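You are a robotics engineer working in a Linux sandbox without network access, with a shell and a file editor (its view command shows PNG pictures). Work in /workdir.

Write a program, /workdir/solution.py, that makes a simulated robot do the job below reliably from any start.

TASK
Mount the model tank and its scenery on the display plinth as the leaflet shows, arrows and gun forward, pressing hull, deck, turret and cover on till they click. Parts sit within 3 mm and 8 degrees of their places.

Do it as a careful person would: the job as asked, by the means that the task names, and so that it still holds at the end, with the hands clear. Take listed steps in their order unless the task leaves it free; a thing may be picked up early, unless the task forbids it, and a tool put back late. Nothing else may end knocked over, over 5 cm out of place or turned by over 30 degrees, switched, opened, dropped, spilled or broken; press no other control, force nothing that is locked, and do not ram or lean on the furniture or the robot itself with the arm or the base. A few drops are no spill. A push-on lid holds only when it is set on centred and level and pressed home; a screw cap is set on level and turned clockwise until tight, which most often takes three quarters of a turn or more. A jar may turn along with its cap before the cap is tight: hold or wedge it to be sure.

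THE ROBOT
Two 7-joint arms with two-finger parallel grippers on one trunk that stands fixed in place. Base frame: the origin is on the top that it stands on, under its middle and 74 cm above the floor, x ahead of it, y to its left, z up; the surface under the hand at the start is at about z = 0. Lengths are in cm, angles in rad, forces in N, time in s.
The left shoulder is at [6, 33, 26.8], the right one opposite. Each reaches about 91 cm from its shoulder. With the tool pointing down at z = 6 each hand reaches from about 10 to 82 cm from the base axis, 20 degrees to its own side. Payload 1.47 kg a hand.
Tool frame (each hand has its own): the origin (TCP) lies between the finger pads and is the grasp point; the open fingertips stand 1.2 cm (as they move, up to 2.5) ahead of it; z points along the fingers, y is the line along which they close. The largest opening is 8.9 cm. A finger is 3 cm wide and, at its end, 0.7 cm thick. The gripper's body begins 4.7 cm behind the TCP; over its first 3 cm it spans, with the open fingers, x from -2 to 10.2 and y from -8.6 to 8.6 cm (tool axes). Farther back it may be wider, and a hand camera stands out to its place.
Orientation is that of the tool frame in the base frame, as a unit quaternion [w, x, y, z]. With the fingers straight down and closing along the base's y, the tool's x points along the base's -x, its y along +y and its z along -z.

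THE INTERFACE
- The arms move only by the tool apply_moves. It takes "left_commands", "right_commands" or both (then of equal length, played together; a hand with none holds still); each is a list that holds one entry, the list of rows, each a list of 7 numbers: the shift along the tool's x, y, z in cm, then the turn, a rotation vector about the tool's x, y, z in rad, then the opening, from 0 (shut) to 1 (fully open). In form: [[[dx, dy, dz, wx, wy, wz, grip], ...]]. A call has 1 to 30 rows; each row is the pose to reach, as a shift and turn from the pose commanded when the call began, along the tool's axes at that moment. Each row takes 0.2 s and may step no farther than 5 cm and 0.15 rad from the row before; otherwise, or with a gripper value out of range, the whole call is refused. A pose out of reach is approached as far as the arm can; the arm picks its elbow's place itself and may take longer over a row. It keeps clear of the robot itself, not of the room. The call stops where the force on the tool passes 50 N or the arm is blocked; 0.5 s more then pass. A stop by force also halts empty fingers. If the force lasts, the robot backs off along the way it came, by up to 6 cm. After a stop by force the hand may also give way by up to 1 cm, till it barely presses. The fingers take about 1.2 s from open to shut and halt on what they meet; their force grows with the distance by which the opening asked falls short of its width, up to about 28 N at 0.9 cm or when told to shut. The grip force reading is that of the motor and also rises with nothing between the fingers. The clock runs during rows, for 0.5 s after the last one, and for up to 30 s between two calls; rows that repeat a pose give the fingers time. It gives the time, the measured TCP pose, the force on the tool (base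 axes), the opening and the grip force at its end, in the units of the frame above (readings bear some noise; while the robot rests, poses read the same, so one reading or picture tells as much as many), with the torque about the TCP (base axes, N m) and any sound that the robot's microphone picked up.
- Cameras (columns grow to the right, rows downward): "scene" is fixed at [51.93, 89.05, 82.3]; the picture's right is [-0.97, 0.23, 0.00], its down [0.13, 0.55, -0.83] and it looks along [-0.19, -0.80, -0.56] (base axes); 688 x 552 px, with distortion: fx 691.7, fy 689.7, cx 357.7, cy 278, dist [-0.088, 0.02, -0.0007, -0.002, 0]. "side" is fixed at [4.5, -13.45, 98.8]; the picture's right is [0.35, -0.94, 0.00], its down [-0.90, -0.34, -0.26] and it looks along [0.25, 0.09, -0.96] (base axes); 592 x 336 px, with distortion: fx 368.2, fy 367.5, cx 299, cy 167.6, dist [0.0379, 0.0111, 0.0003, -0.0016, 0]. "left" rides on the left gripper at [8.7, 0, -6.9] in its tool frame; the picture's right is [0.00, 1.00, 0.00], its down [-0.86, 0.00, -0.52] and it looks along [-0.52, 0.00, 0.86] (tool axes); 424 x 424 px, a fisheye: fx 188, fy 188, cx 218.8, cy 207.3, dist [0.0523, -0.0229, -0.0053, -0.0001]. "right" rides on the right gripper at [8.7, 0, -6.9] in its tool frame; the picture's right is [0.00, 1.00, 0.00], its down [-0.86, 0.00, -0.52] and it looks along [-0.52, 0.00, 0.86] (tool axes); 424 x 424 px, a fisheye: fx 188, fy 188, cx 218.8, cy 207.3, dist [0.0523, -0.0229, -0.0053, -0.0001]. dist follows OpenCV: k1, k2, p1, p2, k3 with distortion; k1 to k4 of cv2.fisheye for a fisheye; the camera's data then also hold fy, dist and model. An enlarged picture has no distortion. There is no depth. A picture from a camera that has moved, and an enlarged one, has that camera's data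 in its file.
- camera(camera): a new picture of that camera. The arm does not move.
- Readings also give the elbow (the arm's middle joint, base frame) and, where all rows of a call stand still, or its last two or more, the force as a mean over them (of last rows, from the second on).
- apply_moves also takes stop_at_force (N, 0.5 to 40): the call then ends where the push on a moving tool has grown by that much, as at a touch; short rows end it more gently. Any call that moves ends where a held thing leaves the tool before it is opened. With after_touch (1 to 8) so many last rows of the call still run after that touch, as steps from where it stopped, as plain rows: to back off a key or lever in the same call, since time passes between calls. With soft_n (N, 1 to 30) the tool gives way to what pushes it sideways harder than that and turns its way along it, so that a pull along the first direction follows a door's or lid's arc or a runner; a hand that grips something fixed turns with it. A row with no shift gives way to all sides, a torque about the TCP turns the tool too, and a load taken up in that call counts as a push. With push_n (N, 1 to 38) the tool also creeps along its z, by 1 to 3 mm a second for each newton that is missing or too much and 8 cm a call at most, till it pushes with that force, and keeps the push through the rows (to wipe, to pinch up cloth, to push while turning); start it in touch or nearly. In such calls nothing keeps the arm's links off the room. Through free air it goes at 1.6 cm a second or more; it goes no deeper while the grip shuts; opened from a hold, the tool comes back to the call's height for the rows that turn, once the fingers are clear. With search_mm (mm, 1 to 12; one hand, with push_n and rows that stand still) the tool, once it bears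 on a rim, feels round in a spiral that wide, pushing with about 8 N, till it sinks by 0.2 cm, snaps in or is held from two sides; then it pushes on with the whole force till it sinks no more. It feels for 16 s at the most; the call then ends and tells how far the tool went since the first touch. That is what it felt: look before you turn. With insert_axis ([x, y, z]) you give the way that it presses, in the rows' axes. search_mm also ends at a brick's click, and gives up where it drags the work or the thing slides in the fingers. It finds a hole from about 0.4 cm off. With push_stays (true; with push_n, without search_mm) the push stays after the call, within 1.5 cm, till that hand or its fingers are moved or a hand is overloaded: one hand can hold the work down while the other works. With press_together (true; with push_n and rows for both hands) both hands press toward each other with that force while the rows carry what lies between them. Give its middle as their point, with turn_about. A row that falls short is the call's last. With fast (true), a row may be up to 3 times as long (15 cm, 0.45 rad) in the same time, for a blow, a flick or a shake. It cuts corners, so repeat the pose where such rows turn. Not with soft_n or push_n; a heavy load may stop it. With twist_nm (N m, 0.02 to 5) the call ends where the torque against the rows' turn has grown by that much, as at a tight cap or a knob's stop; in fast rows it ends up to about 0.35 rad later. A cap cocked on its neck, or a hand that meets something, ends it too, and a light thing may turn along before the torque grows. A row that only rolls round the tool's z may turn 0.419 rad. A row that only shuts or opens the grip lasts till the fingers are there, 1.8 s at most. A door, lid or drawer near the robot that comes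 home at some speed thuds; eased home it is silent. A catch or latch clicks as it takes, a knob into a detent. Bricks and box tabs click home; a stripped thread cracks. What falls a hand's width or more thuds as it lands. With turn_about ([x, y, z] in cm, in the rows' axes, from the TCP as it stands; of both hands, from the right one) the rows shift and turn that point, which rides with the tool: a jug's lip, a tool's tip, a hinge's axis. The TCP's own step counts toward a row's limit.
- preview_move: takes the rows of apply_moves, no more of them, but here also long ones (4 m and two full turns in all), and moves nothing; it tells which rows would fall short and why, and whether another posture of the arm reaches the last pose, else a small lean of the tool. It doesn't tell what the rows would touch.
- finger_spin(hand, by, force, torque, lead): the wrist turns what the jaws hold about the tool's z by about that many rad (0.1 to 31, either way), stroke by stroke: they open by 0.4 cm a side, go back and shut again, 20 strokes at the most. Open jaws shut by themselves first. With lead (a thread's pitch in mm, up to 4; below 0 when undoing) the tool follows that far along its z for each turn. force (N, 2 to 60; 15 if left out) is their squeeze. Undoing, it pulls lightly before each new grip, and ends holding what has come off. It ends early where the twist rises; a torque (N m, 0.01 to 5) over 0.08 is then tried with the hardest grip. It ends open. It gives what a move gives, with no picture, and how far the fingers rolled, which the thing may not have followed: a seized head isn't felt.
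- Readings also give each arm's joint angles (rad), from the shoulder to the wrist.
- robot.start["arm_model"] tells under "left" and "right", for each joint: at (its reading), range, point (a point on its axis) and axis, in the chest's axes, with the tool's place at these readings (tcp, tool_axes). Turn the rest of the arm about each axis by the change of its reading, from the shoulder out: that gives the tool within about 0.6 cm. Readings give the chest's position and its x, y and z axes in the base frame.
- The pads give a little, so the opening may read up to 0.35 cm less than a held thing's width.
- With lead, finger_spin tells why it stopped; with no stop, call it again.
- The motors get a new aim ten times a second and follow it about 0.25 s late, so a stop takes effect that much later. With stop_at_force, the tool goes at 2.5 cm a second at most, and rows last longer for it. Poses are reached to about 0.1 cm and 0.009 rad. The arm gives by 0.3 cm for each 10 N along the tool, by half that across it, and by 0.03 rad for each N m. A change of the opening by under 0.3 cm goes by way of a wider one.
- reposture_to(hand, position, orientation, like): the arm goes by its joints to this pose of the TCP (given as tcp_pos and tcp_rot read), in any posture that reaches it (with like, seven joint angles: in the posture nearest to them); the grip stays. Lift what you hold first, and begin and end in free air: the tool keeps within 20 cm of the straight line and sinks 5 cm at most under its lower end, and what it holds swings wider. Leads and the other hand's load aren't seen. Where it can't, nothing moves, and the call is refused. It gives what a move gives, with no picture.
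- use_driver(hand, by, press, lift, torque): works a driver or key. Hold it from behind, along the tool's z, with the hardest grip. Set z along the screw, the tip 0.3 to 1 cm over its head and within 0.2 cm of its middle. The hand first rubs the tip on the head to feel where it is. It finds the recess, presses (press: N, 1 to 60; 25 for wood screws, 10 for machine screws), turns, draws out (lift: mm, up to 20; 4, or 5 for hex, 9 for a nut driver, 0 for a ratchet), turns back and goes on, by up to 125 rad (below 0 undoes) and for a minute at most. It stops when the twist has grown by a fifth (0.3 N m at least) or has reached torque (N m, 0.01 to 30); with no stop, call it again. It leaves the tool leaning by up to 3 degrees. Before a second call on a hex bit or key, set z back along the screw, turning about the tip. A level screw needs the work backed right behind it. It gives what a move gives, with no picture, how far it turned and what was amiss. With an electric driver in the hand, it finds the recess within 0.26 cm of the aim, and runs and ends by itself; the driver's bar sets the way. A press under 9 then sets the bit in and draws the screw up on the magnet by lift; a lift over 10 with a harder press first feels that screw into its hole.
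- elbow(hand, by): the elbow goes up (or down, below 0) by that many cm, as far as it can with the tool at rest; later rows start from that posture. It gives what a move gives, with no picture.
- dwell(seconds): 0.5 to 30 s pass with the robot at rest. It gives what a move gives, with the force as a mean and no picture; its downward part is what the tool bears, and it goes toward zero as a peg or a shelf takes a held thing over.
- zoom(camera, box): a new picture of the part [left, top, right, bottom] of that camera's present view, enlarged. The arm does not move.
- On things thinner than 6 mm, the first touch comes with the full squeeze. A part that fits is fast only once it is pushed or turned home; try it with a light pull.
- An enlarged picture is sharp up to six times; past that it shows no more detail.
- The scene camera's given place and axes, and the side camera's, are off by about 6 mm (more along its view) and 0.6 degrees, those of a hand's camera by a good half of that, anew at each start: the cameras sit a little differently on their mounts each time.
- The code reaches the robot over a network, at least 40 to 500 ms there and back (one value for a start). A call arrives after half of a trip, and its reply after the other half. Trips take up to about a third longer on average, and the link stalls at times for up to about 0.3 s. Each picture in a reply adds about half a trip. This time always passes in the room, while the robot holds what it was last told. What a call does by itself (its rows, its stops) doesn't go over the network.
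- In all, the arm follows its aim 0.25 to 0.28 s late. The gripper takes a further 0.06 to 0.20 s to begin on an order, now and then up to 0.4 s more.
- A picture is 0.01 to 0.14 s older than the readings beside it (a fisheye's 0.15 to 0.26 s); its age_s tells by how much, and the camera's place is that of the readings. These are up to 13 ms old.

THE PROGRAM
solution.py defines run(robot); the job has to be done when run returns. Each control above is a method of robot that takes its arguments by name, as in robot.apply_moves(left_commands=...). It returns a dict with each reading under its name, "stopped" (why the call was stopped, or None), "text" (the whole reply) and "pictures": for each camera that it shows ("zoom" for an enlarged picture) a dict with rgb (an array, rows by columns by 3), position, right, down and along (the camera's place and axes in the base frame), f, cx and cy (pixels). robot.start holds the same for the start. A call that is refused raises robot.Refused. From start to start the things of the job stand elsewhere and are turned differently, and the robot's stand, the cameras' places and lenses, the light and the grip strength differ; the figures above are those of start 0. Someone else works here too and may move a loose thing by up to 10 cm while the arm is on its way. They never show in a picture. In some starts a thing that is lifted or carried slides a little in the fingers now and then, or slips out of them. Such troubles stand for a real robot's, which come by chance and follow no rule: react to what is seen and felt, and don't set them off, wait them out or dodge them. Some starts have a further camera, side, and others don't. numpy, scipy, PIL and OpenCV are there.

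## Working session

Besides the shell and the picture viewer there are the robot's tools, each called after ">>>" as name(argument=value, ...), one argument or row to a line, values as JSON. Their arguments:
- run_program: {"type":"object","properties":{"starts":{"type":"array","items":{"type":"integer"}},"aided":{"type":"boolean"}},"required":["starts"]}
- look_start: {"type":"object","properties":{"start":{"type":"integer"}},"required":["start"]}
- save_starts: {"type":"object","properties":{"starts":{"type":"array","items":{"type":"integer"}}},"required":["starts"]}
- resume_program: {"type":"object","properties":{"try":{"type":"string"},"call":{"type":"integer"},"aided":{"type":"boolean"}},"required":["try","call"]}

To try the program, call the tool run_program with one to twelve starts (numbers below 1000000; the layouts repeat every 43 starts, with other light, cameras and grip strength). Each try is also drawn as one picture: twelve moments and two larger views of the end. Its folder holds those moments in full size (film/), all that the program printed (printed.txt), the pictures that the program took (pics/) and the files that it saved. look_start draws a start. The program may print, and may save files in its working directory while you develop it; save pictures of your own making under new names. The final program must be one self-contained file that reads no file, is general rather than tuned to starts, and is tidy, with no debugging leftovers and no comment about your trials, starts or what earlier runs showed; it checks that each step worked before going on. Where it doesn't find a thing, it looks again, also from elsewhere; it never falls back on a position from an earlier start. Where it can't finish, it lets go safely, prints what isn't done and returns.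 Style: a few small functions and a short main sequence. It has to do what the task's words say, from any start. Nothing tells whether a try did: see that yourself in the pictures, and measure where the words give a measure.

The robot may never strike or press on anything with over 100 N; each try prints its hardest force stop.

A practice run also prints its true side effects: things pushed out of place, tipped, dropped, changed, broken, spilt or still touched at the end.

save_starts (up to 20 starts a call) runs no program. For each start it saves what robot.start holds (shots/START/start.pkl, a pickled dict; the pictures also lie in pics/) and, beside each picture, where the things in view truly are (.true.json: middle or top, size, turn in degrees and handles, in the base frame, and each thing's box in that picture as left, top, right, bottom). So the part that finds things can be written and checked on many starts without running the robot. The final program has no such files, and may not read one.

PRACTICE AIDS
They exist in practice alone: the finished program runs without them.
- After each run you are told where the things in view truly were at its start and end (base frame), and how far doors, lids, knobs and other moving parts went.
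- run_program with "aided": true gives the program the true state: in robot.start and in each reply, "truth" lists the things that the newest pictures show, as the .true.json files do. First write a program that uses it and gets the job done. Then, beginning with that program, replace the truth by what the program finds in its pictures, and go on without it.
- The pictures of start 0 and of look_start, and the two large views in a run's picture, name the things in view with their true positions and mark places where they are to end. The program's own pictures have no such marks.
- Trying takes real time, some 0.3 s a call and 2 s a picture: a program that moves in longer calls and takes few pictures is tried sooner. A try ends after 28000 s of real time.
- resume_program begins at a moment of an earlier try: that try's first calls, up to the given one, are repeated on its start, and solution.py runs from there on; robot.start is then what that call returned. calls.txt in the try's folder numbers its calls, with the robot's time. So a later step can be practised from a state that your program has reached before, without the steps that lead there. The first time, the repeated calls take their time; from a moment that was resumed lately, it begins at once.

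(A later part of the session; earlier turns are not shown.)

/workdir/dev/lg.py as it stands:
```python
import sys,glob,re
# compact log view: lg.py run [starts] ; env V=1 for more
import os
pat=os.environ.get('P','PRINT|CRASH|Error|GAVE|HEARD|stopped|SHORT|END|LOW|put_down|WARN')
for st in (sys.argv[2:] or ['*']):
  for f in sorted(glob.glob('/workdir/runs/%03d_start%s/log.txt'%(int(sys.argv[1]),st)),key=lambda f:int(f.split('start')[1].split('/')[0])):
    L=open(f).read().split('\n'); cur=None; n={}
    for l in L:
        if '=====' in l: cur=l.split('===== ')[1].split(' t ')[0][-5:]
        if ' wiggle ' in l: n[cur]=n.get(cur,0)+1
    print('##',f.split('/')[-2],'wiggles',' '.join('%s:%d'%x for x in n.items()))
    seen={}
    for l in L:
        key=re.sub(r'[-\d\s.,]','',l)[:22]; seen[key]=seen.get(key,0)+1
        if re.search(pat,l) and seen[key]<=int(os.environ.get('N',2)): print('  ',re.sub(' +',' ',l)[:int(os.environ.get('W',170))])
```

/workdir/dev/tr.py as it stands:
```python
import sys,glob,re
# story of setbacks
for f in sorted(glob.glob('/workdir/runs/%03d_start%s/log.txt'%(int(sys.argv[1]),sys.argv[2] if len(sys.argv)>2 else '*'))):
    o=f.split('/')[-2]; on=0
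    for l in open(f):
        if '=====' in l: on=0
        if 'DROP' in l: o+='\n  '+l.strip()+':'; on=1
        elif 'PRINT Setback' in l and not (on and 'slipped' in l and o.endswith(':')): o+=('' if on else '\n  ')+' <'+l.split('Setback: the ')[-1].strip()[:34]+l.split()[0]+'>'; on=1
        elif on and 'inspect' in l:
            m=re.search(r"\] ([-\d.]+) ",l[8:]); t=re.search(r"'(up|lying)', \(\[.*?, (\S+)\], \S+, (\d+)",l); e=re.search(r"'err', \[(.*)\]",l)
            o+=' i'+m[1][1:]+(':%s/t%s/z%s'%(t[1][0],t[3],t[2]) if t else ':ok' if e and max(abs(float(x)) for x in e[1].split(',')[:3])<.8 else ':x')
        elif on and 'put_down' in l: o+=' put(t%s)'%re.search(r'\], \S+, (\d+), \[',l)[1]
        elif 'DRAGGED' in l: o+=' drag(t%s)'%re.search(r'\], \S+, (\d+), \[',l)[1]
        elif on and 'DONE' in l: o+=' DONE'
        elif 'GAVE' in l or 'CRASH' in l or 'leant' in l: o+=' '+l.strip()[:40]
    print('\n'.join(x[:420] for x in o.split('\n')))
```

>>> run_program(
  starts=[27,28,34,38,70,71,77,81,36,33,13,12],
  aided=true,
)

```text
start 27: the program ran to its end; ended at 522 s after 261 calls; force stops 0; side effects: none; picture: runs/047_start27/film.png
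truly, at the start (base frame, cm): display plinth middle [34.9, -33.0, 1.2], turned 22.0 degrees; miniature brick wall middle [43.0, -50.9, 1.2], turned -111.0 degrees; name plate middle [9.9, -61.3, 1.0], turned 27.0 degrees; miniature fir tree middle [44.2, -15.4, 2.1], turned -152.0 degrees; miniature oil drums middle [37.6, -45.6, 0.9], turned 11.0 degrees; tracked lower hull middle [48.5, -59.3, 0.9], turned 178.0 degrees; model deck middle [18.1, -48.0, 0.5], turned 89.0 degrees; model turret middle [33.8, -63.6, 0.7], turned -47.0 degrees; clear display cover middle [31.0, -14.8, 2.9], turned -152.0 degrees; toy tank carton middle [67.0, -0.9, 15.0], turned -92.0 degrees; toy tank carton middle [67.0, -0.5, 5.0], turned -89.0 degrees; commander figure middle [45.0, 16.0, 1.7], turned -90.0 degrees; turret roof middle [36.5, 15.1, 0.8], turned -84.0 degrees; toy turret middle [27.0, 15.1, 1.0], turned -95.0 degrees
truly, at the end (base frame, cm): display plinth middle [35.1, -33.3, 1.2], turned 22.0 degrees; miniature brick wall middle [43.0, -50.9, 1.2], turned -111.0 degrees; name plate middle [9.9, -61.3, 1.0], turned 27.0 degrees; miniature fir tree middle [44.2, -15.4, 2.1], turned -152.0 degrees; miniature oil drums middle [37.6, -45.6, 0.9], turned 11.0 degrees; tracked lower hull middle [35.9, -33.0, 2.7], turned 22.0 degrees; model deck middle [35.9, -33.0, 3.8], turned 22.0 degrees; model turret middle [33.0, -34.1, 4.6], turned 22.0 degrees; clear display cover middle [35.1, -33.3, 3.9], turned -158.0 degrees; toy tank leaflet middle [63.9, 35.5, 13.3], turned -90.0 degrees
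Setback: the deck slipped out of the fingers.
Setback: the deck slipped out of the fingers.
Setback: the cover slipped out of the fingers.
All parts are mounted.

start 28: the program ran to its end; ended at 1164 s after 494 calls; force stops 0; side effects: none; picture: runs/047_start28/film.png
truly, at the start (base frame, cm): display plinth middle [26.3, -7.4, 1.2], turned 20.0 degrees; miniature brick wall middle [39.0, 4.6, 1.2], turned -65.0 degrees; name plate middle [12.1, -12.7, 1.0], turned 101.0 degrees; miniature fir tree middle [45.9, -5.0, 2.1], turned -69.0 degrees; miniature oil drums middle [27.3, 4.5, 0.9], turned 159.0 degrees; tracked lower hull middle [20.6, -31.7, 0.9], turned -88.0 degrees; model deck middle [27.6, -32.3, 0.5], turned -78.0 degrees; model turret middle [45.0, -25.9, 0.7], turned 66.0 degrees; clear display cover middle [36.4, 18.7, 2.9], turned 84.0 degrees; display case leaflet middle [63.6, -9.6, 13.3], turned -90.0 degrees; toy tank carton middle [67.0, 29.1, 15.0], turned -92.0 degrees; toy tank carton middle [67.0, 29.5, 5.0], turned -89.0 degrees
truly, at the end (base frame, cm): display plinth middle [26.6, -7.3, 1.2], turned 20.0 degrees; miniature brick wall middle [40.7, -0.2, 1.2], turned -66.0 degrees; name plate middle [12.1, -12.7, 1.0], turned 101.0 degrees; miniature fir tree middle [45.9, -5.0, 2.1], turned -69.0 degrees; miniature oil drums middle [27.3, 4.5, 0.9], turned 159.0 degrees; tracked lower hull middle [27.4, -7.0, 2.7], turned 20.0 degrees; model deck middle [27.4, -7.0, 3.8], turned 20.0 degrees; model turret middle [24.5, -8.1, 4.6], turned 20.0 degrees; clear display cover middle [26.6, -7.3, 3.9], turned -160.0 degrees; toy tank carton middle [67.0, 29.1, 15.0], turned -92.0 degrees; commander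 figure middle [45.0, 46.0, 1.7], turned -90.0 degrees
Setback: the turret slipped out of the fingers.
Setback: the turret slipped out of the fingers.
Setback: the cover was no longer there.
Setback: the cover slipped out of the fingers.
Setback: the cover did not go into its seat.
All parts are mounted.

start 34: the program ran to its end; ended at 1577 s after 731 calls; force stops 1, the hardest at 50 N; side effects: none; picture: runs/047_start34/film.png
truly, at the start (base frame, cm): display plinth middle [28.6, -2.8, 1.2], turned 14.0 degrees; miniature brick wall middle [43.4, -27.2, 1.2], turned 48.0 degrees; name plate middle [31.5, -15.7, 1.0], turned -38.0 degrees; miniature fir tree middle [46.9, 17.8, 2.1], turned 150.0 degrees; miniature oil drums middle [42.0, -10.2, 0.9], turned -154.0 degrees; tracked lower hull middle [21.1, -30.8, 0.9], turned 110.0 degrees; model deck middle [29.9, -26.7, 0.5], turned -91.0 degrees; model turret middle [17.5, -17.1, 0.7], turned -58.0 degrees; clear display cover middle [39.2, 10.0, 2.9], turned -5.0 degrees; display case leaflet middle [64.4, -6.6, 13.3], turned -91.0 degrees; toy tank carton middle [67.0, 29.1, 15.0], turned -92.0 degrees; toy tank carton middle [67.0, 29.5, 5.0], turned -89.0 degrees
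truly, at the end (base frame, cm): display plinth middle [28.5, -3.2, 1.2], turned 14.0 degrees; miniature brick wall middle [43.4, -27.2, 1.2], turned 48.0 degrees; name plate middle [34.0, -7.7, 0.4], turned 42.0 degrees; miniature fir tree middle [46.9, 17.8, 2.1], turned 150.0 degrees; miniature oil drums middle [42.0, -10.2, 0.9], turned -154.0 degrees; tracked lower hull middle [29.3, -3.0, 2.7], turned 14.0 degrees; model deck middle [29.2, -3.0, 3.8], turned 14.0 degrees; model turret middle [26.3, -3.8, 4.6], turned 14.0 degrees; clear display cover middle [32.6, -19.9, 2.9], turned -45.0 degrees; toy tank carton middle [67.0, 29.1, 15.0], turned -92.0 degrees; commander figure middle [45.0, 46.0, 1.7], turned -90.0 degrees
Setback: the left arm fell short.
Setback: the turret slipped out of the fingers.
Setback: the turret slipped out of the fingers.
Setback: the cover slipped out of the fingers.
Setback: the cover was no longer there.
Not mounted: cover.

start 38: the program ran to its end; ended at 596 s after 283 calls; force stops 0; side effects: none; picture: runs/047_start38/film.png
truly, at the start (base frame, cm): display plinth middle [25.5, -1.1, 1.2], turned 90.0 degrees; miniature brick wall middle [18.0, -3.5, 1.2], turned -102.0 degrees; name plate middle [37.6, -9.0, 1.0], turned 135.0 degrees; miniature fir tree middle [32.6, -12.0, 2.1], turned -139.0 degrees; miniature oil drums middle [41.2, -16.3, 0.9], turned -137.0 degrees; tracked lower hull middle [31.6, -25.0, 0.9], turned 122.0 degrees; model deck middle [22.9, -29.0, 0.5], turned 92.0 degrees; model turret middle [36.9, -36.4, 0.7], turned 30.0 degrees; clear display cover middle [44.6, 0.8, 2.9], turned 92.0 degrees; toy tank carton middle [67.0, 24.1, 15.0], turned -92.0 degrees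; display case leaflet middle [63.6, -10.3, 13.3], turned -92.0 degrees; toy tank carton middle [67.0, 24.5, 5.0], turned -89.0 degrees
truly, at the end (base frame, cm): display plinth middle [25.6, -1.0, 1.2], turned 90.0 degrees; miniature brick wall middle [18.0, -3.5, 1.2], turned -102.0 degrees; name plate middle [34.3, -12.9, 0.4], turned 107.0 degrees; miniature fir tree middle [31.5, -19.8, 0.8], turned -85.0 degrees; miniature oil drums middle [41.2, -16.3, 0.9], turned -137.0 degrees; tracked lower hull middle [25.6, -0.2, 2.7], turned 90.0 degrees; model deck middle [25.6, -0.2, 3.8], turned 90.0 degrees; model turret middle [25.7, -3.3, 4.6], turned 90.0 degrees; clear display cover middle [25.6, -1.0, 3.9], turned 90.0 degrees; toy tank leaflet middle [63.9, 60.5, 13.3], turned -90.0 degrees
Setback: the turret slipped out of the fingers.
Setback: the turret slipped out of the fingers.
Setback: the cover slipped out of the fingers.
All parts are mounted.

start 70: the program ran to its end; ended at 730 s after 359 calls; force stops 0; side effects: none; picture: runs/047_start70/film.png
truly, at the start (base frame, cm): display plinth middle [34.9, -33.0, 1.2], turned 22.0 degrees; miniature brick wall middle [43.0, -50.9, 1.2], turned -111.0 degrees; name plate middle [9.9, -61.3, 1.0], turned 27.0 degrees; miniature fir tree middle [44.2, -15.4, 2.1], turned -152.0 degrees; miniature oil drums middle [37.6, -45.6, 0.9], turned 11.0 degrees; tracked lower hull middle [48.5, -59.3, 0.9], turned 178.0 degrees; model deck middle [18.1, -48.0, 0.5], turned 89.0 degrees; model turret middle [33.8, -63.6, 0.7], turned -47.0 degrees; clear display cover middle [31.0, -14.8, 2.9], turned -152.0 degrees; toy tank carton middle [67.0, -0.9, 15.0], turned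 -92.0 degrees; turret roof middle [36.5, 15.1, 0.8], turned -84.0 degrees; commander figure middle [45.0, 16.0, 1.7], turned -90.0 degrees; toy turret middle [27.0, 15.1, 1.0], turned -95.0 degrees; toy tank carton middle [67.0, -0.5, 5.0], turned -89.0 degrees
truly, at the end (base frame, cm): display plinth middle [35.4, -32.8, 1.2], turned 21.0 degrees; miniature brick wall middle [43.0, -50.9, 1.2], turned -111.0 degrees; name plate middle [9.9, -61.3, 1.0], turned 27.0 degrees; miniature fir tree middle [44.2, -15.4, 2.1], turned -152.0 degrees; miniature oil drums middle [36.5, -45.5, 0.9], turned 18.0 degrees; tracked lower hull middle [36.1, -32.5, 2.7], turned 22.0 degrees; model deck middle [36.1, -32.5, 3.8], turned 22.0 degrees; model turret middle [33.3, -33.6, 4.6], turned 21.0 degrees; clear display cover middle [35.4, -32.8, 3.9], turned -159.0 degrees; toy tank leaflet middle [63.9, 35.5, 13.3], turned -90.0 degrees
Setback: the hull slipped out of the fingers.
Setback: the fingers met something on their way down to the hull.
Setback: the deck was no longer there.
Setback: the deck slipped out of the fingers.
Setback: the cover slipped out of the fingers.
All parts are mounted.

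start 71: the program ran to its end; ended at 705 s after 347 calls; force stops 0; side effects: none; picture: runs/047_start71/film.png
truly, at the start (base frame, cm): display plinth middle [26.3, -7.4, 1.2], turned 20.0 degrees; miniature brick wall middle [39.0, 4.6, 1.2], turned -65.0 degrees; name plate middle [12.1, -12.7, 1.0], turned 101.0 degrees; miniature fir tree middle [45.9, -5.0, 2.1], turned -69.0 degrees; miniature oil drums middle [27.3, 4.5, 0.9], turned 159.0 degrees; tracked lower hull middle [20.6, -31.7, 0.9], turned -88.0 degrees; model deck middle [27.6, -32.3, 0.5], turned -78.0 degrees; model turret middle [45.0, -25.9, 0.7], turned 66.0 degrees; clear display cover middle [36.4, 18.7, 2.9], turned 84.0 degrees; display case leaflet middle [63.6, -9.6, 13.3], turned -90.0 degrees; toy tank carton middle [67.0, 29.1, 15.0], turned -92.0 degrees
truly, at the end (base frame, cm): display plinth middle [26.0, -7.4, 1.2], turned 20.0 degrees; miniature brick wall middle [39.0, 4.6, 1.2], turned -65.0 degrees; name plate middle [12.1, -12.7, 1.0], turned 101.0 degrees; miniature fir tree middle [45.9, -5.0, 2.1], turned -69.0 degrees; miniature oil drums middle [22.1, 5.0, 0.9], turned 150.0 degrees; tracked lower hull middle [26.8, -7.1, 2.7], turned 20.0 degrees; model deck middle [26.7, -7.1, 3.8], turned 20.0 degrees; model turret middle [23.9, -8.2, 4.6], turned 21.0 degrees; clear display cover middle [26.0, -7.4, 3.9], turned 20.0 degrees; toy tank carton middle [67.0, 29.1, 15.0], turned -92.0 degrees; commander figure middle [45.0, 46.0, 1.7], turned -90.0 degrees
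Setback: the right arm fell short.
Setback: the turret slipped out of the fingers.
Setback: the cover slipped out of the fingers.
All parts are mounted.

start 77: the program ran to its end; ended at 1226 s after 549 calls; force stops 1, the hardest at 50 N; side effects: none; picture: runs/047_start77/film.png
truly, at the start (base frame, cm): display plinth middle [28.6, -2.8, 1.2], turned 14.0 degrees; miniature brick wall middle [43.4, -27.2, 1.2], turned 48.0 degrees; name plate middle [31.5, -15.7, 1.0], turned -38.0 degrees; miniature fir tree middle [46.9, 17.8, 2.1], turned 150.0 degrees; miniature oil drums middle [42.0, -10.2, 0.9], turned -154.0 degrees; tracked lower hull middle [21.1, -30.8, 0.9], turned 110.0 degrees; model deck middle [29.8, -26.7, 0.5], turned -91.0 degrees; model turret middle [17.5, -17.1, 0.7], turned -58.0 degrees; clear display cover middle [39.2, 10.0, 2.9], turned -5.0 degrees; display case leaflet middle [64.4, -6.6, 13.3], turned -91.0 degrees; toy tank carton middle [67.0, 29.1, 15.0], turned -92.0 degrees; toy tank carton middle [67.0, 29.5, 5.0], turned -89.0 degrees
truly, at the end (base frame, cm): display plinth middle [28.6, -2.8, 1.2], turned 14.0 degrees; miniature brick wall middle [43.4, -27.2, 1.2], turned 48.0 degrees; name plate middle [32.9, -13.3, 0.4], turned -45.0 degrees; miniature fir tree middle [48.8, 62.8, 0.8], turned -12.0 degrees; miniature oil drums middle [42.0, -10.2, 0.9], turned -154.0 degrees; tracked lower hull middle [29.4, -2.6, 2.7], turned 14.0 degrees; model deck middle [29.4, -2.6, 3.8], turned 14.0 degrees; model turret middle [26.5, -3.6, 4.6], turned 19.0 degrees; clear display cover middle [29.5, -30.7, 2.9], turned -45.0 degrees; toy tank carton middle [67.0, 29.1, 15.0], turned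 -92.0 degrees; commander figure middle [45.0, 46.0, 1.7], turned -90.0 degrees
Setback: the hull was no longer there.
Setback: the hull slipped out of the fingers.
Setback: the cover slipped out of the fingers.
Setback: the cover was no longer there.
Not mounted: cover.

start 81: the program ran to its end; ended at 1025 s after 439 calls; force stops 3, the hardest at 50 N; side effects: none; picture: runs/047_start81/film.png
truly, at the start (base frame, cm): display plinth middle [25.5, -1.1, 1.2], turned 90.0 degrees; miniature brick wall middle [18.0, -3.5, 1.2], turned -102.0 degrees; name plate middle [37.6, -9.0, 1.0], turned 135.0 degrees; miniature fir tree middle [32.6, -12.0, 2.1], turned -139.0 degrees; miniature oil drums middle [41.2, -16.3, 0.9], turned -137.0 degrees; tracked lower hull middle [31.6, -25.0, 0.9], turned 122.0 degrees; model deck middle [22.9, -29.0, 0.5], turned 92.0 degrees; model turret middle [36.9, -36.4, 0.7], turned 30.0 degrees; clear display cover middle [44.6, 0.8, 2.9], turned 92.0 degrees; toy tank carton middle [67.0, 24.1, 15.0], turned -92.0 degrees; display case leaflet middle [63.6, -10.3, 13.3], turned -92.0 degrees; toy tank carton middle [67.0, 24.5, 5.0], turned -89.0 degrees; commander figure middle [45.0, 41.0, 1.7], turned -90.0 degrees; turret roof middle [36.5, 40.1, 0.8], turned -84.0 degrees
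truly, at the end (base frame, cm): display plinth middle [25.6, -0.9, 1.2], turned 90.0 degrees; miniature brick wall middle [18.0, -3.5, 1.2], turned -102.0 degrees; name plate middle [34.6, -15.6, 1.0], turned -121.0 degrees; miniature fir tree middle [32.6, -12.0, 2.1], turned -139.0 degrees; miniature oil drums middle [41.2, -16.3, 0.9], turned -137.0 degrees; tracked lower hull middle [25.6, -0.1, 2.7], turned 90.0 degrees; model deck middle [25.6, -0.1, 3.8], turned 90.0 degrees; model turret middle [25.6, -3.1, 4.6], turned 90.0 degrees; clear display cover middle [35.7, -35.0, 2.9], turned -89.0 degrees; toy tank leaflet middle [63.9, 60.5, 13.3], turned -90.0 degrees
Setback: the deck slipped out of the fingers.
Setback: the deck was no longer there.
Setback: the cover slipped out of the fingers.
Not mounted: cover.

start 36: the program ran to its end; ended at 776 s after 407 calls; force stops 0; side effects: none; picture: runs/047_start36/film.png
truly, at the start (base frame, cm): display plinth middle [17.4, -2.4, 1.2], turned 16.0 degrees; miniature brick wall middle [30.4, -11.3, 1.2], turned 7.0 degrees; name plate middle [40.4, -5.5, 1.0], turned -154.0 degrees; miniature fir tree middle [34.4, -2.1, 2.1], turned -141.0 degrees; miniature oil drums middle [33.7, -16.1, 0.9], turned -86.0 degrees; tracked lower hull middle [20.9, -31.5, 0.9], turned -79.0 degrees; model deck middle [28.1, -20.5, 0.5], turned -92.0 degrees; model turret middle [45.0, -14.6, 0.7], turned 106.0 degrees; clear display cover middle [39.8, 19.3, 2.9], turned -57.0 degrees; display case leaflet middle [64.2, -8.5, 13.3], turned -90.0 degrees; toy tank carton middle [67.0, 29.1, 15.0], turned -92.0 degrees; toy tank carton middle [67.0, 29.5, 5.0], turned -89.0 degrees
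truly, at the end (base frame, cm): display plinth middle [17.5, -2.3, 1.2], turned 17.0 degrees; miniature brick wall middle [10.1, -2.7, 2.5], turned 17.0 degrees; name plate middle [11.4, -6.0, 2.3], turned 17.0 degrees; miniature fir tree middle [24.8, 1.3, 3.4], turned 113.0 degrees; miniature oil drums middle [25.5, -1.2, 2.2], turned -163.0 degrees; tracked lower hull middle [18.2, -2.0, 2.7], turned 17.0 degrees; model deck middle [18.2, -2.1, 3.8], turned 17.0 degrees; model turret middle [15.3, -2.9, 4.6], turned 17.0 degrees; clear display cover middle [17.5, -2.3, 3.9], turned -163.0 degrees; toy tank carton middle [67.0, 29.1, 15.0], turned -92.0 degrees; commander figure middle [45.0, 46.0, 1.7], turned -90.0 degrees
Setback: the tree slipped out of the fingers.
Setback: the deck slipped out of the fingers.
All parts are mounted.

start 33: the program ran to its end; ended at 678 s after 308 calls; force stops 0; side effects: none; picture: runs/047_start33/film.png
truly, at the start (base frame, cm): display plinth middle [21.9, -2.0, 1.2], turned 177.0 degrees; miniature brick wall middle [39.2, 4.1, 1.2], turned -151.0 degrees; name plate middle [15.0, -25.4, 1.0], turned 66.0 degrees; miniature fir tree middle [32.8, -18.8, 2.1], turned -78.0 degrees; miniature oil drums middle [22.3, 18.6, 0.9], turned 36.0 degrees; tracked lower hull middle [18.7, -15.5, 0.9], turned 85.0 degrees; model deck middle [35.0, -13.0, 0.5], turned -175.0 degrees; model turret middle [44.2, -33.6, 0.7], turned -100.0 degrees; clear display cover middle [30.7, 12.2, 2.9], turned -2.0 degrees; display case leaflet middle [59.5, -11.0, 13.3], turned -92.0 degrees; toy tank carton middle [67.0, 29.1, 15.0], turned -92.0 degrees; toy tank carton middle [67.0, 29.5, 5.0], turned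 -89.0 degrees; commander figure middle [45.0, 46.0, 1.7], turned -90.0 degrees; turret roof middle [36.6, 45.1, 0.8], turned -84.0 degrees; toy turret middle [27.0, 45.1, 1.0], turned -95.0 degrees
truly, at the end (base frame, cm): display plinth middle [22.2, -2.3, 1.2], turned 176.0 degrees; miniature brick wall middle [29.2, -4.5, 2.5], turned 176.0 degrees; name plate middle [29.2, -1.0, 2.3], turned -4.0 degrees; miniature fir tree middle [14.0, -3.1, 3.4], turned -95.0 degrees; miniature oil drums middle [14.3, -0.5, 2.2], turned 176.0 degrees; tracked lower hull middle [21.3, -2.3, 2.7], turned 176.0 degrees; model deck middle [21.4, -2.3, 3.8], turned 176.0 degrees; model turret middle [24.4, -2.5, 4.6], turned 176.0 degrees; clear display cover middle [22.2, -2.3, 3.9], turned -4.0 degrees; toy tank carton middle [67.0, 29.1, 15.0], turned -92.0 degrees; commander figure middle [45.0, 46.0, 1.7], turned -90.0 degrees
Setback: the fingers met something on their way down to the drums.
All parts are mounted.

start 13: the program ran to its end; ended at 626 s after 314 calls; force stops 0; side effects: none; picture: runs/047_start13/film.png
truly, at the start (base frame, cm): display plinth middle [18.8, 2.3, 1.2], turned 165.0 degrees; miniature brick wall middle [42.8, -32.5, 1.2], turned -100.0 degrees; name plate middle [43.2, -3.8, 1.0], turned -153.0 degrees; miniature fir tree middle [25.7, -7.1, 2.1], turned 33.0 degrees; miniature oil drums middle [27.7, 17.6, 0.9], turned 142.0 degrees; tracked lower hull middle [6.1, -23.7, 0.9], turned -16.0 degrees; model deck middle [27.3, -24.2, 0.5], turned -89.0 degrees; model turret middle [30.1, -13.6, 0.7], turned -19.0 degrees; clear display cover middle [38.2, 12.8, 2.9], turned -89.0 degrees; display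 case leaflet middle [58.6, -6.3, 13.3], turned -88.0 degrees; toy tank carton middle [62.0, 29.1, 15.0], turned -92.0 degrees; toy tank carton middle [62.0, 29.5, 5.0], turned -89.0 degrees; turret roof middle [31.6, 45.1, 0.8], turned -84.0 degrees; commander figure middle [40.0, 46.0, 1.7], turned -90.0 degrees
truly, at the end (base frame, cm): display plinth middle [19.1, 2.0, 1.2], turned 166.0 degrees; miniature brick wall middle [25.7, -1.4, 2.5], turned 166.0 degrees; name plate middle [26.2, 2.1, 2.3], turned -14.0 degrees; miniature fir tree middle [10.9, 2.7, 3.4], turned 8.0 degrees; miniature oil drums middle [11.7, 5.2, 2.2], turned 166.0 degrees; tracked lower hull middle [18.3, 2.2, 2.7], turned 166.0 degrees; model deck middle [18.4, 2.2, 3.8], turned 166.0 degrees; model turret middle [21.3, 1.4, 4.6], turned 166.0 degrees; clear display cover middle [19.1, 2.0, 3.9], turned 166.0 degrees; toy tank carton middle [62.0, 29.1, 15.0], turned -92.0 degrees; toy tank leaflet middle [58.9, 65.5, 13.3], turned -90.0 degrees; commander figure middle [40.0, 46.0, 1.7], turned -90.0 degrees
All parts are mounted.

start 12: the program ran to its end; ended at 539 s after 270 calls; force stops 0; side effects: none; picture: runs/047_start12/film.png
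truly, at the start (base frame, cm): display plinth middle [32.5, -25.9, 1.2], turned -89.0 degrees; miniature brick wall middle [48.7, -28.1, 1.2], turned -174.0 degrees; name plate middle [39.3, -43.4, 1.0], turned -60.0 degrees; miniature fir tree middle [21.1, -18.3, 2.1], turned 36.0 degrees; miniature oil drums middle [24.0, 2.6, 0.9], turned 52.0 degrees; tracked lower hull middle [16.6, -46.6, 0.9], turned 23.0 degrees; model deck middle [43.2, -35.0, 0.5], turned 158.0 degrees; model turret middle [29.6, -42.3, 0.7], turned 163.0 degrees; clear display cover middle [35.1, -8.5, 2.9], turned 3.0 degrees; toy tank carton middle [67.0, 9.1, 15.0], turned -92.0 degrees; display case leaflet middle [63.6, -30.5, 13.3], turned -92.0 degrees; toy tank carton middle [67.0, 9.5, 5.0], turned -89.0 degrees; commander figure middle [45.0, 26.0, 1.7], turned -90.0 degrees; turret roof middle [36.5, 25.1, 0.8], turned -84.0 degrees
truly, at the end (base frame, cm): display plinth middle [32.4, -26.0, 1.2], turned -89.0 degrees; miniature brick wall middle [34.0, -18.8, 2.5], turned -89.0 degrees; name plate middle [30.5, -19.2, 2.3], turned 91.0 degrees; miniature fir tree middle [33.8, -34.2, 3.4], turned -16.0 degrees; miniature oil drums middle [31.2, -34.1, 2.2], turned -89.0 degrees; tracked lower hull middle [32.4, -26.9, 2.7], turned -89.0 degrees; model deck middle [32.4, -26.8, 3.8], turned -89.0 degrees; model turret middle [32.4, -23.8, 4.6], turned -89.0 degrees; clear display cover middle [32.4, -26.0, 3.9], turned 91.0 degrees; toy tank leaflet middle [63.9, 45.5, 13.3], turned -90.0 degrees
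All parts are mounted.
```

```bash
cd /workdir/dev; python3 tr.py 47; python3 lg.py 47
```

```text
047_start12
047_start13 drag(t0)
047_start27
  [97] DROP deck 7: i.95:ok <deck slipped out of the fingers.[119]> i.92:u/t18/z3.7 put(t0) i.96:ok DONE
  [210] DROP cover 7: i.43:l/t0/z2.9 i.80:ok DONE
047_start28 drag(t0)
  [150] DROP turret 5: i.88:l/t180/z0.7 drag(t180) i.93:l/t180/z0.7 put(t180) i.94:l/t180/z0.7 put(t0) i.93:ok <turret slipped out of the fingers.[234]> i.90:l/t11/z1.4 put(t0) i.93:ok DONE
   <cover was no longer there. 0.44[293]> i.89:ok
  [315] DROP cover 4: i.82:ok <cover did not go into its seat.[397]> put(t0) i.84:ok DONE
047_start33
   <fingers met something on their way[113]> i.96:ok put(t0) i.94:ok DONE
047_start34
   <left arm fell short.[81]> i.94:ok drag(t0) i.93:ok DONE
   <turret slipped out of the fingers.[171]> i.93:ok
  [197] DROP turret 6: i.93:l/t180/z0.7 put(t180) i.93:l/t180/z0.7 put(t0) i.91:ok DONE
  [293] DROP cover 7: i.68:l/t180/z2.9 i.40:l/t180/z2.9 i.25:l/t180/z2.9 i.61:l/t180/z2.9 i.42:l/t180/z2.9 i.29:l/t180/z2.9 i.72:l/t180/z2.9 <cover was no longer there. 0.48[336]> i.55:l/t180/z2.9 i.20:l/t180/z2.9 i.35:l/t180/z2.9 i.61:l/t180/z2.9 i.52:l/t180/z2.9 i.47:l/t180/z2.9 i.37:l/t180/z2.9 i.35:l/t180/z2.9 i.31:l/t180/z2.9 i.35:l/t180/z2.9 i.61:l/t180/z2.9 i.42:l/t180/z2.9 i.47:l/t180/z2.9 i.57:l/t180/z2.9 pu
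047_start36
   <tree slipped out of the fingers.[167]> i.93:l/t99/z0.8 put(t99) i.90:l/t99/z0.8 put(t0) i.98:ok DONE
   <deck slipped out of the fingers.[294]> i.96:ok DONE
047_start38
  [119] DROP turret 5: i.95:l/t180/z0.7 put(t0) i.92:ok <turret slipped out of the fingers.[166]> i.93:u/t15/z1.7 put(t0) i.94:ok DONE
  [234] DROP cover 5: i.88:ok DONE
047_start70
  [75] DROP hull 5: i.91:ok <fingers met something on their way[92]> i.91:ok drag(t0) i.93:ok DONE
   <deck was no longer there. 0.13[146]> i.95:ok put(t0) i.97:ok <deck slipped out of the fingers.[193]> i.96:l/t180/z0.5 put(t180) i.97:l/t180/z0.5 put(t0) i.96:ok DONE
  [305] DROP cover 4: i.79:ok DONE
047_start71
   <right arm fell short.[65]> i.93:ok put(t0) i.94:ok DONE
  [173] DROP turret 7: i.90:l/t180/z0.7 drag(t180) i.93:l/t180/z0.7 put(t180) i.93:l/t180/z0.7 put(t0) i.94:ok DONE
  [280] DROP cover 5: i.73:ok DONE
047_start77
   <hull was no longer there. 0.34[67]> i.94:ok drag(t0) i.93:ok
  [108] DROP hull 7: i.91:ok put(t0) i.95:ok DONE
  [220] DROP cover 4: i.86:l/t90/z2.9 put(t90) i.33:l/t90/z4.5 i.65:l/t90/z4.5 drag(t82) i.60:u/t82/z3.4 i.24:l/t82/z3.4 i.57:l/t82/z3.4 i.50:l/t82/z3.4 i.23:l/t82/z3.4 i.50:l/t82/z3.4 i.55:u/t82/z3.4 i.35:l/t82/z3.4 i.16:l/t82/z3.4 i.30:l/t82/z3.4 i.39:l/t82/z3.4 <cover was no longer there. 0.51[328]> i.63:l/t90/z3.5 put(t90) i.84:l/t90/z2.9 drag(t90) i.50:l/t90/z2.9 i.87:l/t90/z2.9 drag(t90) i.83:l/t90/z2.9 drag(t9
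047_start81
  [95] DROP deck 4: i.97:ok <deck was no longer there. 0.08[111]> i.97:ok DONE
  [178] DROP cover 5: i.73:l/t90/z2.9 put(t90) i.53:l/t90/z2.9 i.79:l/t90/z2.9 drag(t90) i.82:l/t90/z2.9 drag(t90) i.81:l/t90/z2.9 drag(t90) i.49:l/t90/z2.9 i.59:u/t90/z2.9 i.36:l/t90/z2.9 i.80:l/t90/z2.9 drag(t90) i.82:l/t90/z2.9 drag(t90) i.79:l/t90/z2.9 drag(t90) i.54:l/t90/z2.9 i.80:l/t90/z2.9 drag(t90) i.84:l/t90/z2.9 drag(t90) i.81:l/t90/z2.9 drag(t90) i.53:l/t90/z2.9 i.82:l/t90/z2.9 drag(t90) i.84:l/t90/z2.9 d
## 047_start12 wiggles wall:1 plate:1 drums:1 tree:1 hull:2 cover:1
   [162] WARN in_seat name plate 0.59 ('off', [-0.03, 0.02, 0.0, 180.0], 'tilt', 0)
   [256] PRINT All parts are mounted. 
   [256] END real 515 cpu 42 pics 66
## 047_start13 wiggles wall:1 plate:1 drums:1 tree:1 deck:1
   [181] WARN in_seat name plate 0.51 ('off', [0.04, -0.01, 0.0, 180.0], 'tilt', 0)
   [197] WARN elbow right [20.02, -58.99, 30.14] [26.9, -24.72, 27.11] [1.96, -1.606, -0.653, 2.51, -0.777, 2.093, -0.044]
   [292] WARN elbow right [-16.39, -51.33, 33.86] [13.97, -69.95, 29.97] [0.543, -1.443, -0.864, 2.051, -1.073, 2.11, 1.04]
   [292] PRINT All parts are mounted. 
   [292] END real 573 cpu 48 pics 76
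## 047_start27 wiggles urret:1
   [98] PRINT Setback: the deck slipped out of the fingers. 
   [119] PRINT Setback: the deck slipped out of the fingers. 
   [145] put_down [ 23.17 -53.67 1.41 -135. -16.65 -7.77] ([23.1, -53.6, 0.5], -136.0, 0, [0.0, 1.0])
   [211] PRINT Setback: the cover slipped out of the fingers. 
   [220] inspect cover [ 8. -47.] 0.43 LOW ([7.21, -41.63, 0.0, -110.0], 'lying', ([34.3, -23.0, 2.9], -168.0, 0, [0.0, 5.8]))
   [247] PRINT All parts are mounted. 
   [247] END real 520 cpu 75 pics 65
## 047_start28 wiggles hull:1 urret:1 cover:8
   [151] PRINT Setback: the turret slipped out of the fingers. 
   [191] put_down [ 33.65 -28.05 1.5 90. 0. 180. ] ([33.6, -31.0, 0.7], 90.0, 180, [0.0, 1.5])
   [214] put_down [ 33.5 -27.18 2.03 -90. 67.67 -0. ] ([33.0, -21.9, 0.7], -88.0, 0, [0.0, 1.5])
   [234] right [ 29.5 -14.58 10.3 ] F [-0.3, 0.3, 0.5] w 2.74 stopped in row 13 (right hand): the held thing left the tool; the comm 
   [234] PRINT Setback: the turret slipped out of the fingers. 
   [293] PRINT Setback: the cover was no longer there. 0.44
   [316] PRINT Setback: the cover slipped out of the fingers. 
   [438] PRINT All parts are mounted. 
   [438] END real 944 cpu 114 pics 101
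## 047_start33 wiggles wall:1 plate:1 drums:1 tree:1 hull:1
   [113] WARN guard [ 0.07 -0.08 3. ] 4 F [-1.2, -0.1, 0.5]
   [113] PRINT Setback: the fingers met something on their way down to the drums. 
   [142] put_down [ 30.96 -25.62 0. -135. 0. 0. ] ([31.1, -25.7, 0.9], -135.0, 0, [0.0, 1.8])
   [292] PRINT All parts are mounted. 
   [292] END real 578 cpu 56 pics 78
## 047_start34 wiggles deck:1
   [63] WARN elbow right [-15.09, -52.95, 31.79] [14.11, -69.8, 30.36] [-2.513, 1.524, 2.335, 2.033, -1.117, 2.21, 1.093]
   [81] left [ 21.16 -30.66 6.16] F [-0.3, 0.2, -0.3] w 5.69 None ['SHORT']
   [81] PRINT Setback: the left arm fell short. 
   [85] WARN untangled left
   [87] WARN elbow right [-15.39, -53.12, 31.92] [14.11, -69.79, 30.35] [-2.515, 1.522, 2.335, 2.033, -1.117, 2.208, 1.093]
   [156] right [29.37 -2.67 6.71] F [-0.4, 0.0, 0.8] w 3.81 stopped in row 14 (right hand): the held thing left the tool; the comm HEARD snap 
   [171] right [ 19.08 -19.53 10.58] F [0.1, -0.2, -0.4] w 2.92 stopped in row 7 (right hand): the held thing left the tool; the comma 
   [171] PRINT Setback: the turret slipped out of the fingers. 
   [198] PRINT Setback: the turret slipped out of the fingers. 
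   [224] put_down [ 30.24 -26.28 1.5 90. 0. 180. ] ([30.2, -29.2, 0.7], 90.0, 180, [0.0, 1.5])
   [250] put_down [ 30.25 -25.31 2.03 -90. 67.67 -0. ] ([29.8, -20.1, 0.7], -86.0, 0, [0.0, 1.5])
   [294] PRINT Setback: the cover slipped out of the fingers. 
   [303] inspect cover [33. 17.] 0.68 LOW ([32.96, 13.98, 0.0, -90.0], 'lying', ([32.7, 12.4, 2.9], 0.0, 180, [0.0, 5.8]))
   [307] inspect cover [ 54. -11.] 0.40 LOW ([51.01, -15.05, 0.0, 180.0], 'lying', ([32.7, 12.4, 2.9], 0.0, 180, [0.0, 5.8]))
   [336] PRINT Setback: the cover was no longer there. 0.48
   [421] WARN guard [0.03 0.03 0.84] 3 F [-0.9, 0.4, 0.3]
   [636] GAVE UP cover ([32.6, -19.9, 2.9], -45.0, 90, [0.0, 5.8])
   [638] PRINT Not mounted: cover. 
   [638] END real 1248 cpu 206 pics 183
## 047_start36 wiggles wall:1 plate:1 drums:1 tree:1 hull:1 deck:1 cover:1
   [32] inspect wall [ 30. -11.] 0.80 LOW ('err', [-0.19, -0.35, 0.0, -2.0])
   [167] right [34.41 -2.1 10.71] F [0.2, -0.6, 0.9] w 1.45 stopped in row 7 (right hand): the held thing left the tool; the comma HEARD thud 
   [167] PRINT Setback: the tree slipped out of the fingers. 
   [197] put_down [34.21 -1.34 1.16 -0. 0. 99. ] ([34.2, -3.3, 0.8], -37.0, 99, [-0.7, 2.3])
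   [221] put_down [34.31 -2.33 0. 0. 0. -0. ] ([34.3, -2.4, 2.1], 78.0, 0, [0.0, 4.2])
   [261] WARN elbow right [-18.58, -49.5, 24.66] [20.91, -31.73, 9.84] [0.417, -1.653, -1.538, 2.943, -0.82, 1.606, -1.477]
   [263] WARN elbow right [-18.13, -50.33, 24.75] [21.12, -31.86, 10.1] [0.449, -1.653, -1.524, 2.927, -0.808, 1.609, -1.475]
   [294] right [ 28.08 -20.42 10.11] F [0.1, -1.8, 1.5] w 3.36 stopped in row 7 (right hand): the held thing left the tool; the comma 
   [294] PRINT Setback: the deck slipped out of the fingers. 
   [379] PRINT All parts are mounted. 
   [379] END real 682 cpu 60 pics 104
## 047_start38 wiggles urret:1
   [120] PRINT Setback: the turret slipped out of the fingers. 
   [146] put_down [ 35.63 -23.72 2.03 -120. 67.67 -0. ] ([38.0, -18.5, 0.7], -117.0, 0, [0.0, 1.5])
   [166] right [30.53 -9.48 10.36] F [0.3, -0.1, -0.5] w 2.72 stopped in row 20 (right hand): the held thing left the tool; the comm 
   [166] PRINT Setback: the turret slipped out of the fingers. 
   [192] put_down [ 30.9 -31.64 0.25 0. 14.51 0.14] ([28.0, -31.7, 0.7], 1.0, 0, [0.0, 1.5])
   [235] PRINT Setback: the cover slipped out of the fingers. 
   [268] PRINT All parts are mounted. 
   [268] END real 527 cpu 69 pics 69
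## 047_start70 wiggles hull:1 deck:1
   [76] PRINT Setback: the hull slipped out of the fingers. 
   [92] WARN guard [-0.09 -0.02 0.45] 4 F [0.3, -0.2, 1.2]
   [92] PRINT Setback: the fingers met something on their way down to the hull. 
   [146] PRINT Setback: the deck was no longer there. 0.13
   [173] put_down [ 22.92 -63.93 0. -90. 0. 0. ] ([22.9, -64.0, 0.5], -90.0, 0, [0.0, 1.0])
   [193] right [ 31.41 -42.85 10.3 ] F [-0.3, -0.3, 0.2] w 3.31 stopped in row 15 (right hand): the held thing left the tool; the comm 
   [193] PRINT Setback: the deck slipped out of the fingers. 
   [218] put_down [ 23.83 -53.98 1. 180. 0. 180. ] ([23.9, -54.0, 0.5], -180.0, 180, [0.0, 1.0])
   [306] PRINT Setback: the cover slipped out of the fingers. 
   [338] PRINT All parts are mounted. 
   [338] END real 653 cpu 73 pics 88
## 047_start71 wiggles cover:2
   [65] right [ 20.76 -31.64 4.94] F [-0.2, 0.4, -0.3] w 5.66 None ['SHORT']
   [65] PRINT Setback: the right arm fell short. 
   [70] WARN untangled right
   [107] put_down [ 36.34 -15.6 0. -45. 0. 0. ] ([36.1, -15.6, 0.9], -44.0, 0, [0.0, 1.8])
   [174] PRINT Setback: the turret slipped out of the fingers. 
   [214] put_down [ 33.59 -27.7 1.5 90. 0. 180. ] ([33.6, -30.5, 0.7], 90.0, 180, [0.0, 1.5])
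   [281] PRINT Setback: the cover slipped out of the fingers. 
   [315] PRINT All parts are mounted. 
   [315] END real 669 cpu 97 pics 84
## 047_start77 wiggles 
   [67] PRINT Setback: the hull was no longer there. 0.34
   [109] PRINT Setback: the hull slipped out of the fingers. 
   [136] put_down [ 36.69 -26.88 0.49 90. -1.85 10.7 ] ([36.9, -26.9, 0.9], 90.0, 0, [0.0, 1.8])
   [221] PRINT Setback: the cover slipped out of the fingers. 
   [243] WARN guard [-0.17 -0.16 0.87] 3 F [0.0, -0.5, 0.6]
   [245] put_down [ 31.18 -21.07 2.9 135. 0. 90. ] ([33.4, -19.4, 4.5], -45.0, 90, [0.0, 9.0])
   [254] inspect cover [ 54. -15.] 0.33 LOW ([51.01, -17.57, 0.0, 180.0], 'lying', ([33.4, -19.4, 4.5], -45.0, 90, [0.0, 9.0]))
   [258] inspect cover [ 31. -19.] 0.65 LOW ([32.11, -21.12, 0.0, 45.0], 'lying', ([33.4, -19.4, 4.5], -45.0, 90, [0.0, 9.0]))
   [328] PRINT Setback: the cover was no longer there. 0.51
   [388] right [ 29.33 -36.13 6.23] F [-0.1, 0.0, -0.2] w 0.0 stopped in row 17 (right hand): the arm was blocked (arm near the robo 
   [495] right [ 26.17 -39.7 2.45] F [-0.3, 0.2, 0.9] w 0.0 stopped in row 27 (right hand): the force on the tool passed its limit 
   [513] GAVE UP cover ([29.5, -30.7, 2.9], -45.0, 90, [0.0, 5.8])
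   [514] PRINT Not mounted: cover. 
   [514] END real 959 cpu 176 pics 150
## 047_start81 wiggles deck:1 urret:1
   [96] PRINT Setback: the deck slipped out of the fingers. 
   [111] PRINT Setback: the deck was no longer there. 0.08
   [179] PRINT Setback: the cover slipped out of the fingers. 
   [205] put_down [ 38.17 -35.36 2.9 90. 0. 90. ] ([41.1, -35.1, 2.9], -90.0, 90, [0.0, 5.8])
   [214] inspect cover [ 60. -31.] 0.53 LOW ([61.44, -35.14, 0.0, -115.0], 'lying', ([41.1, -35.1, 2.9], -90.0, 90, [0.0, 5.8]))
   [255] right [ 30.06 -39.28 2.45] F [0.1, 0.5, 0.1] w 0.01 stopped in row 28 (right hand): the force on the tool passed its limit 
   [263] inspect cover [ 60. -31.] 0.49 LOW ([61.03, -34.99, 0.0, -115.0], 'lying', ([40.2, -35.1, 2.9], -90.0, 90, [0.0, 5.8]))
   [333] right [ 28.55 -35.43 2.45] F [0.4, -0.7, 0.6] w 0.0 stopped in row 27 (right hand): the force on the tool passed its limit 
   [413] GAVE UP cover ([35.7, -35.0, 2.9], -89.0, 90, [0.0, 5.8])
   [414] PRINT Not mounted: cover. 
   [414] END real 793 cpu 111 pics 119
```

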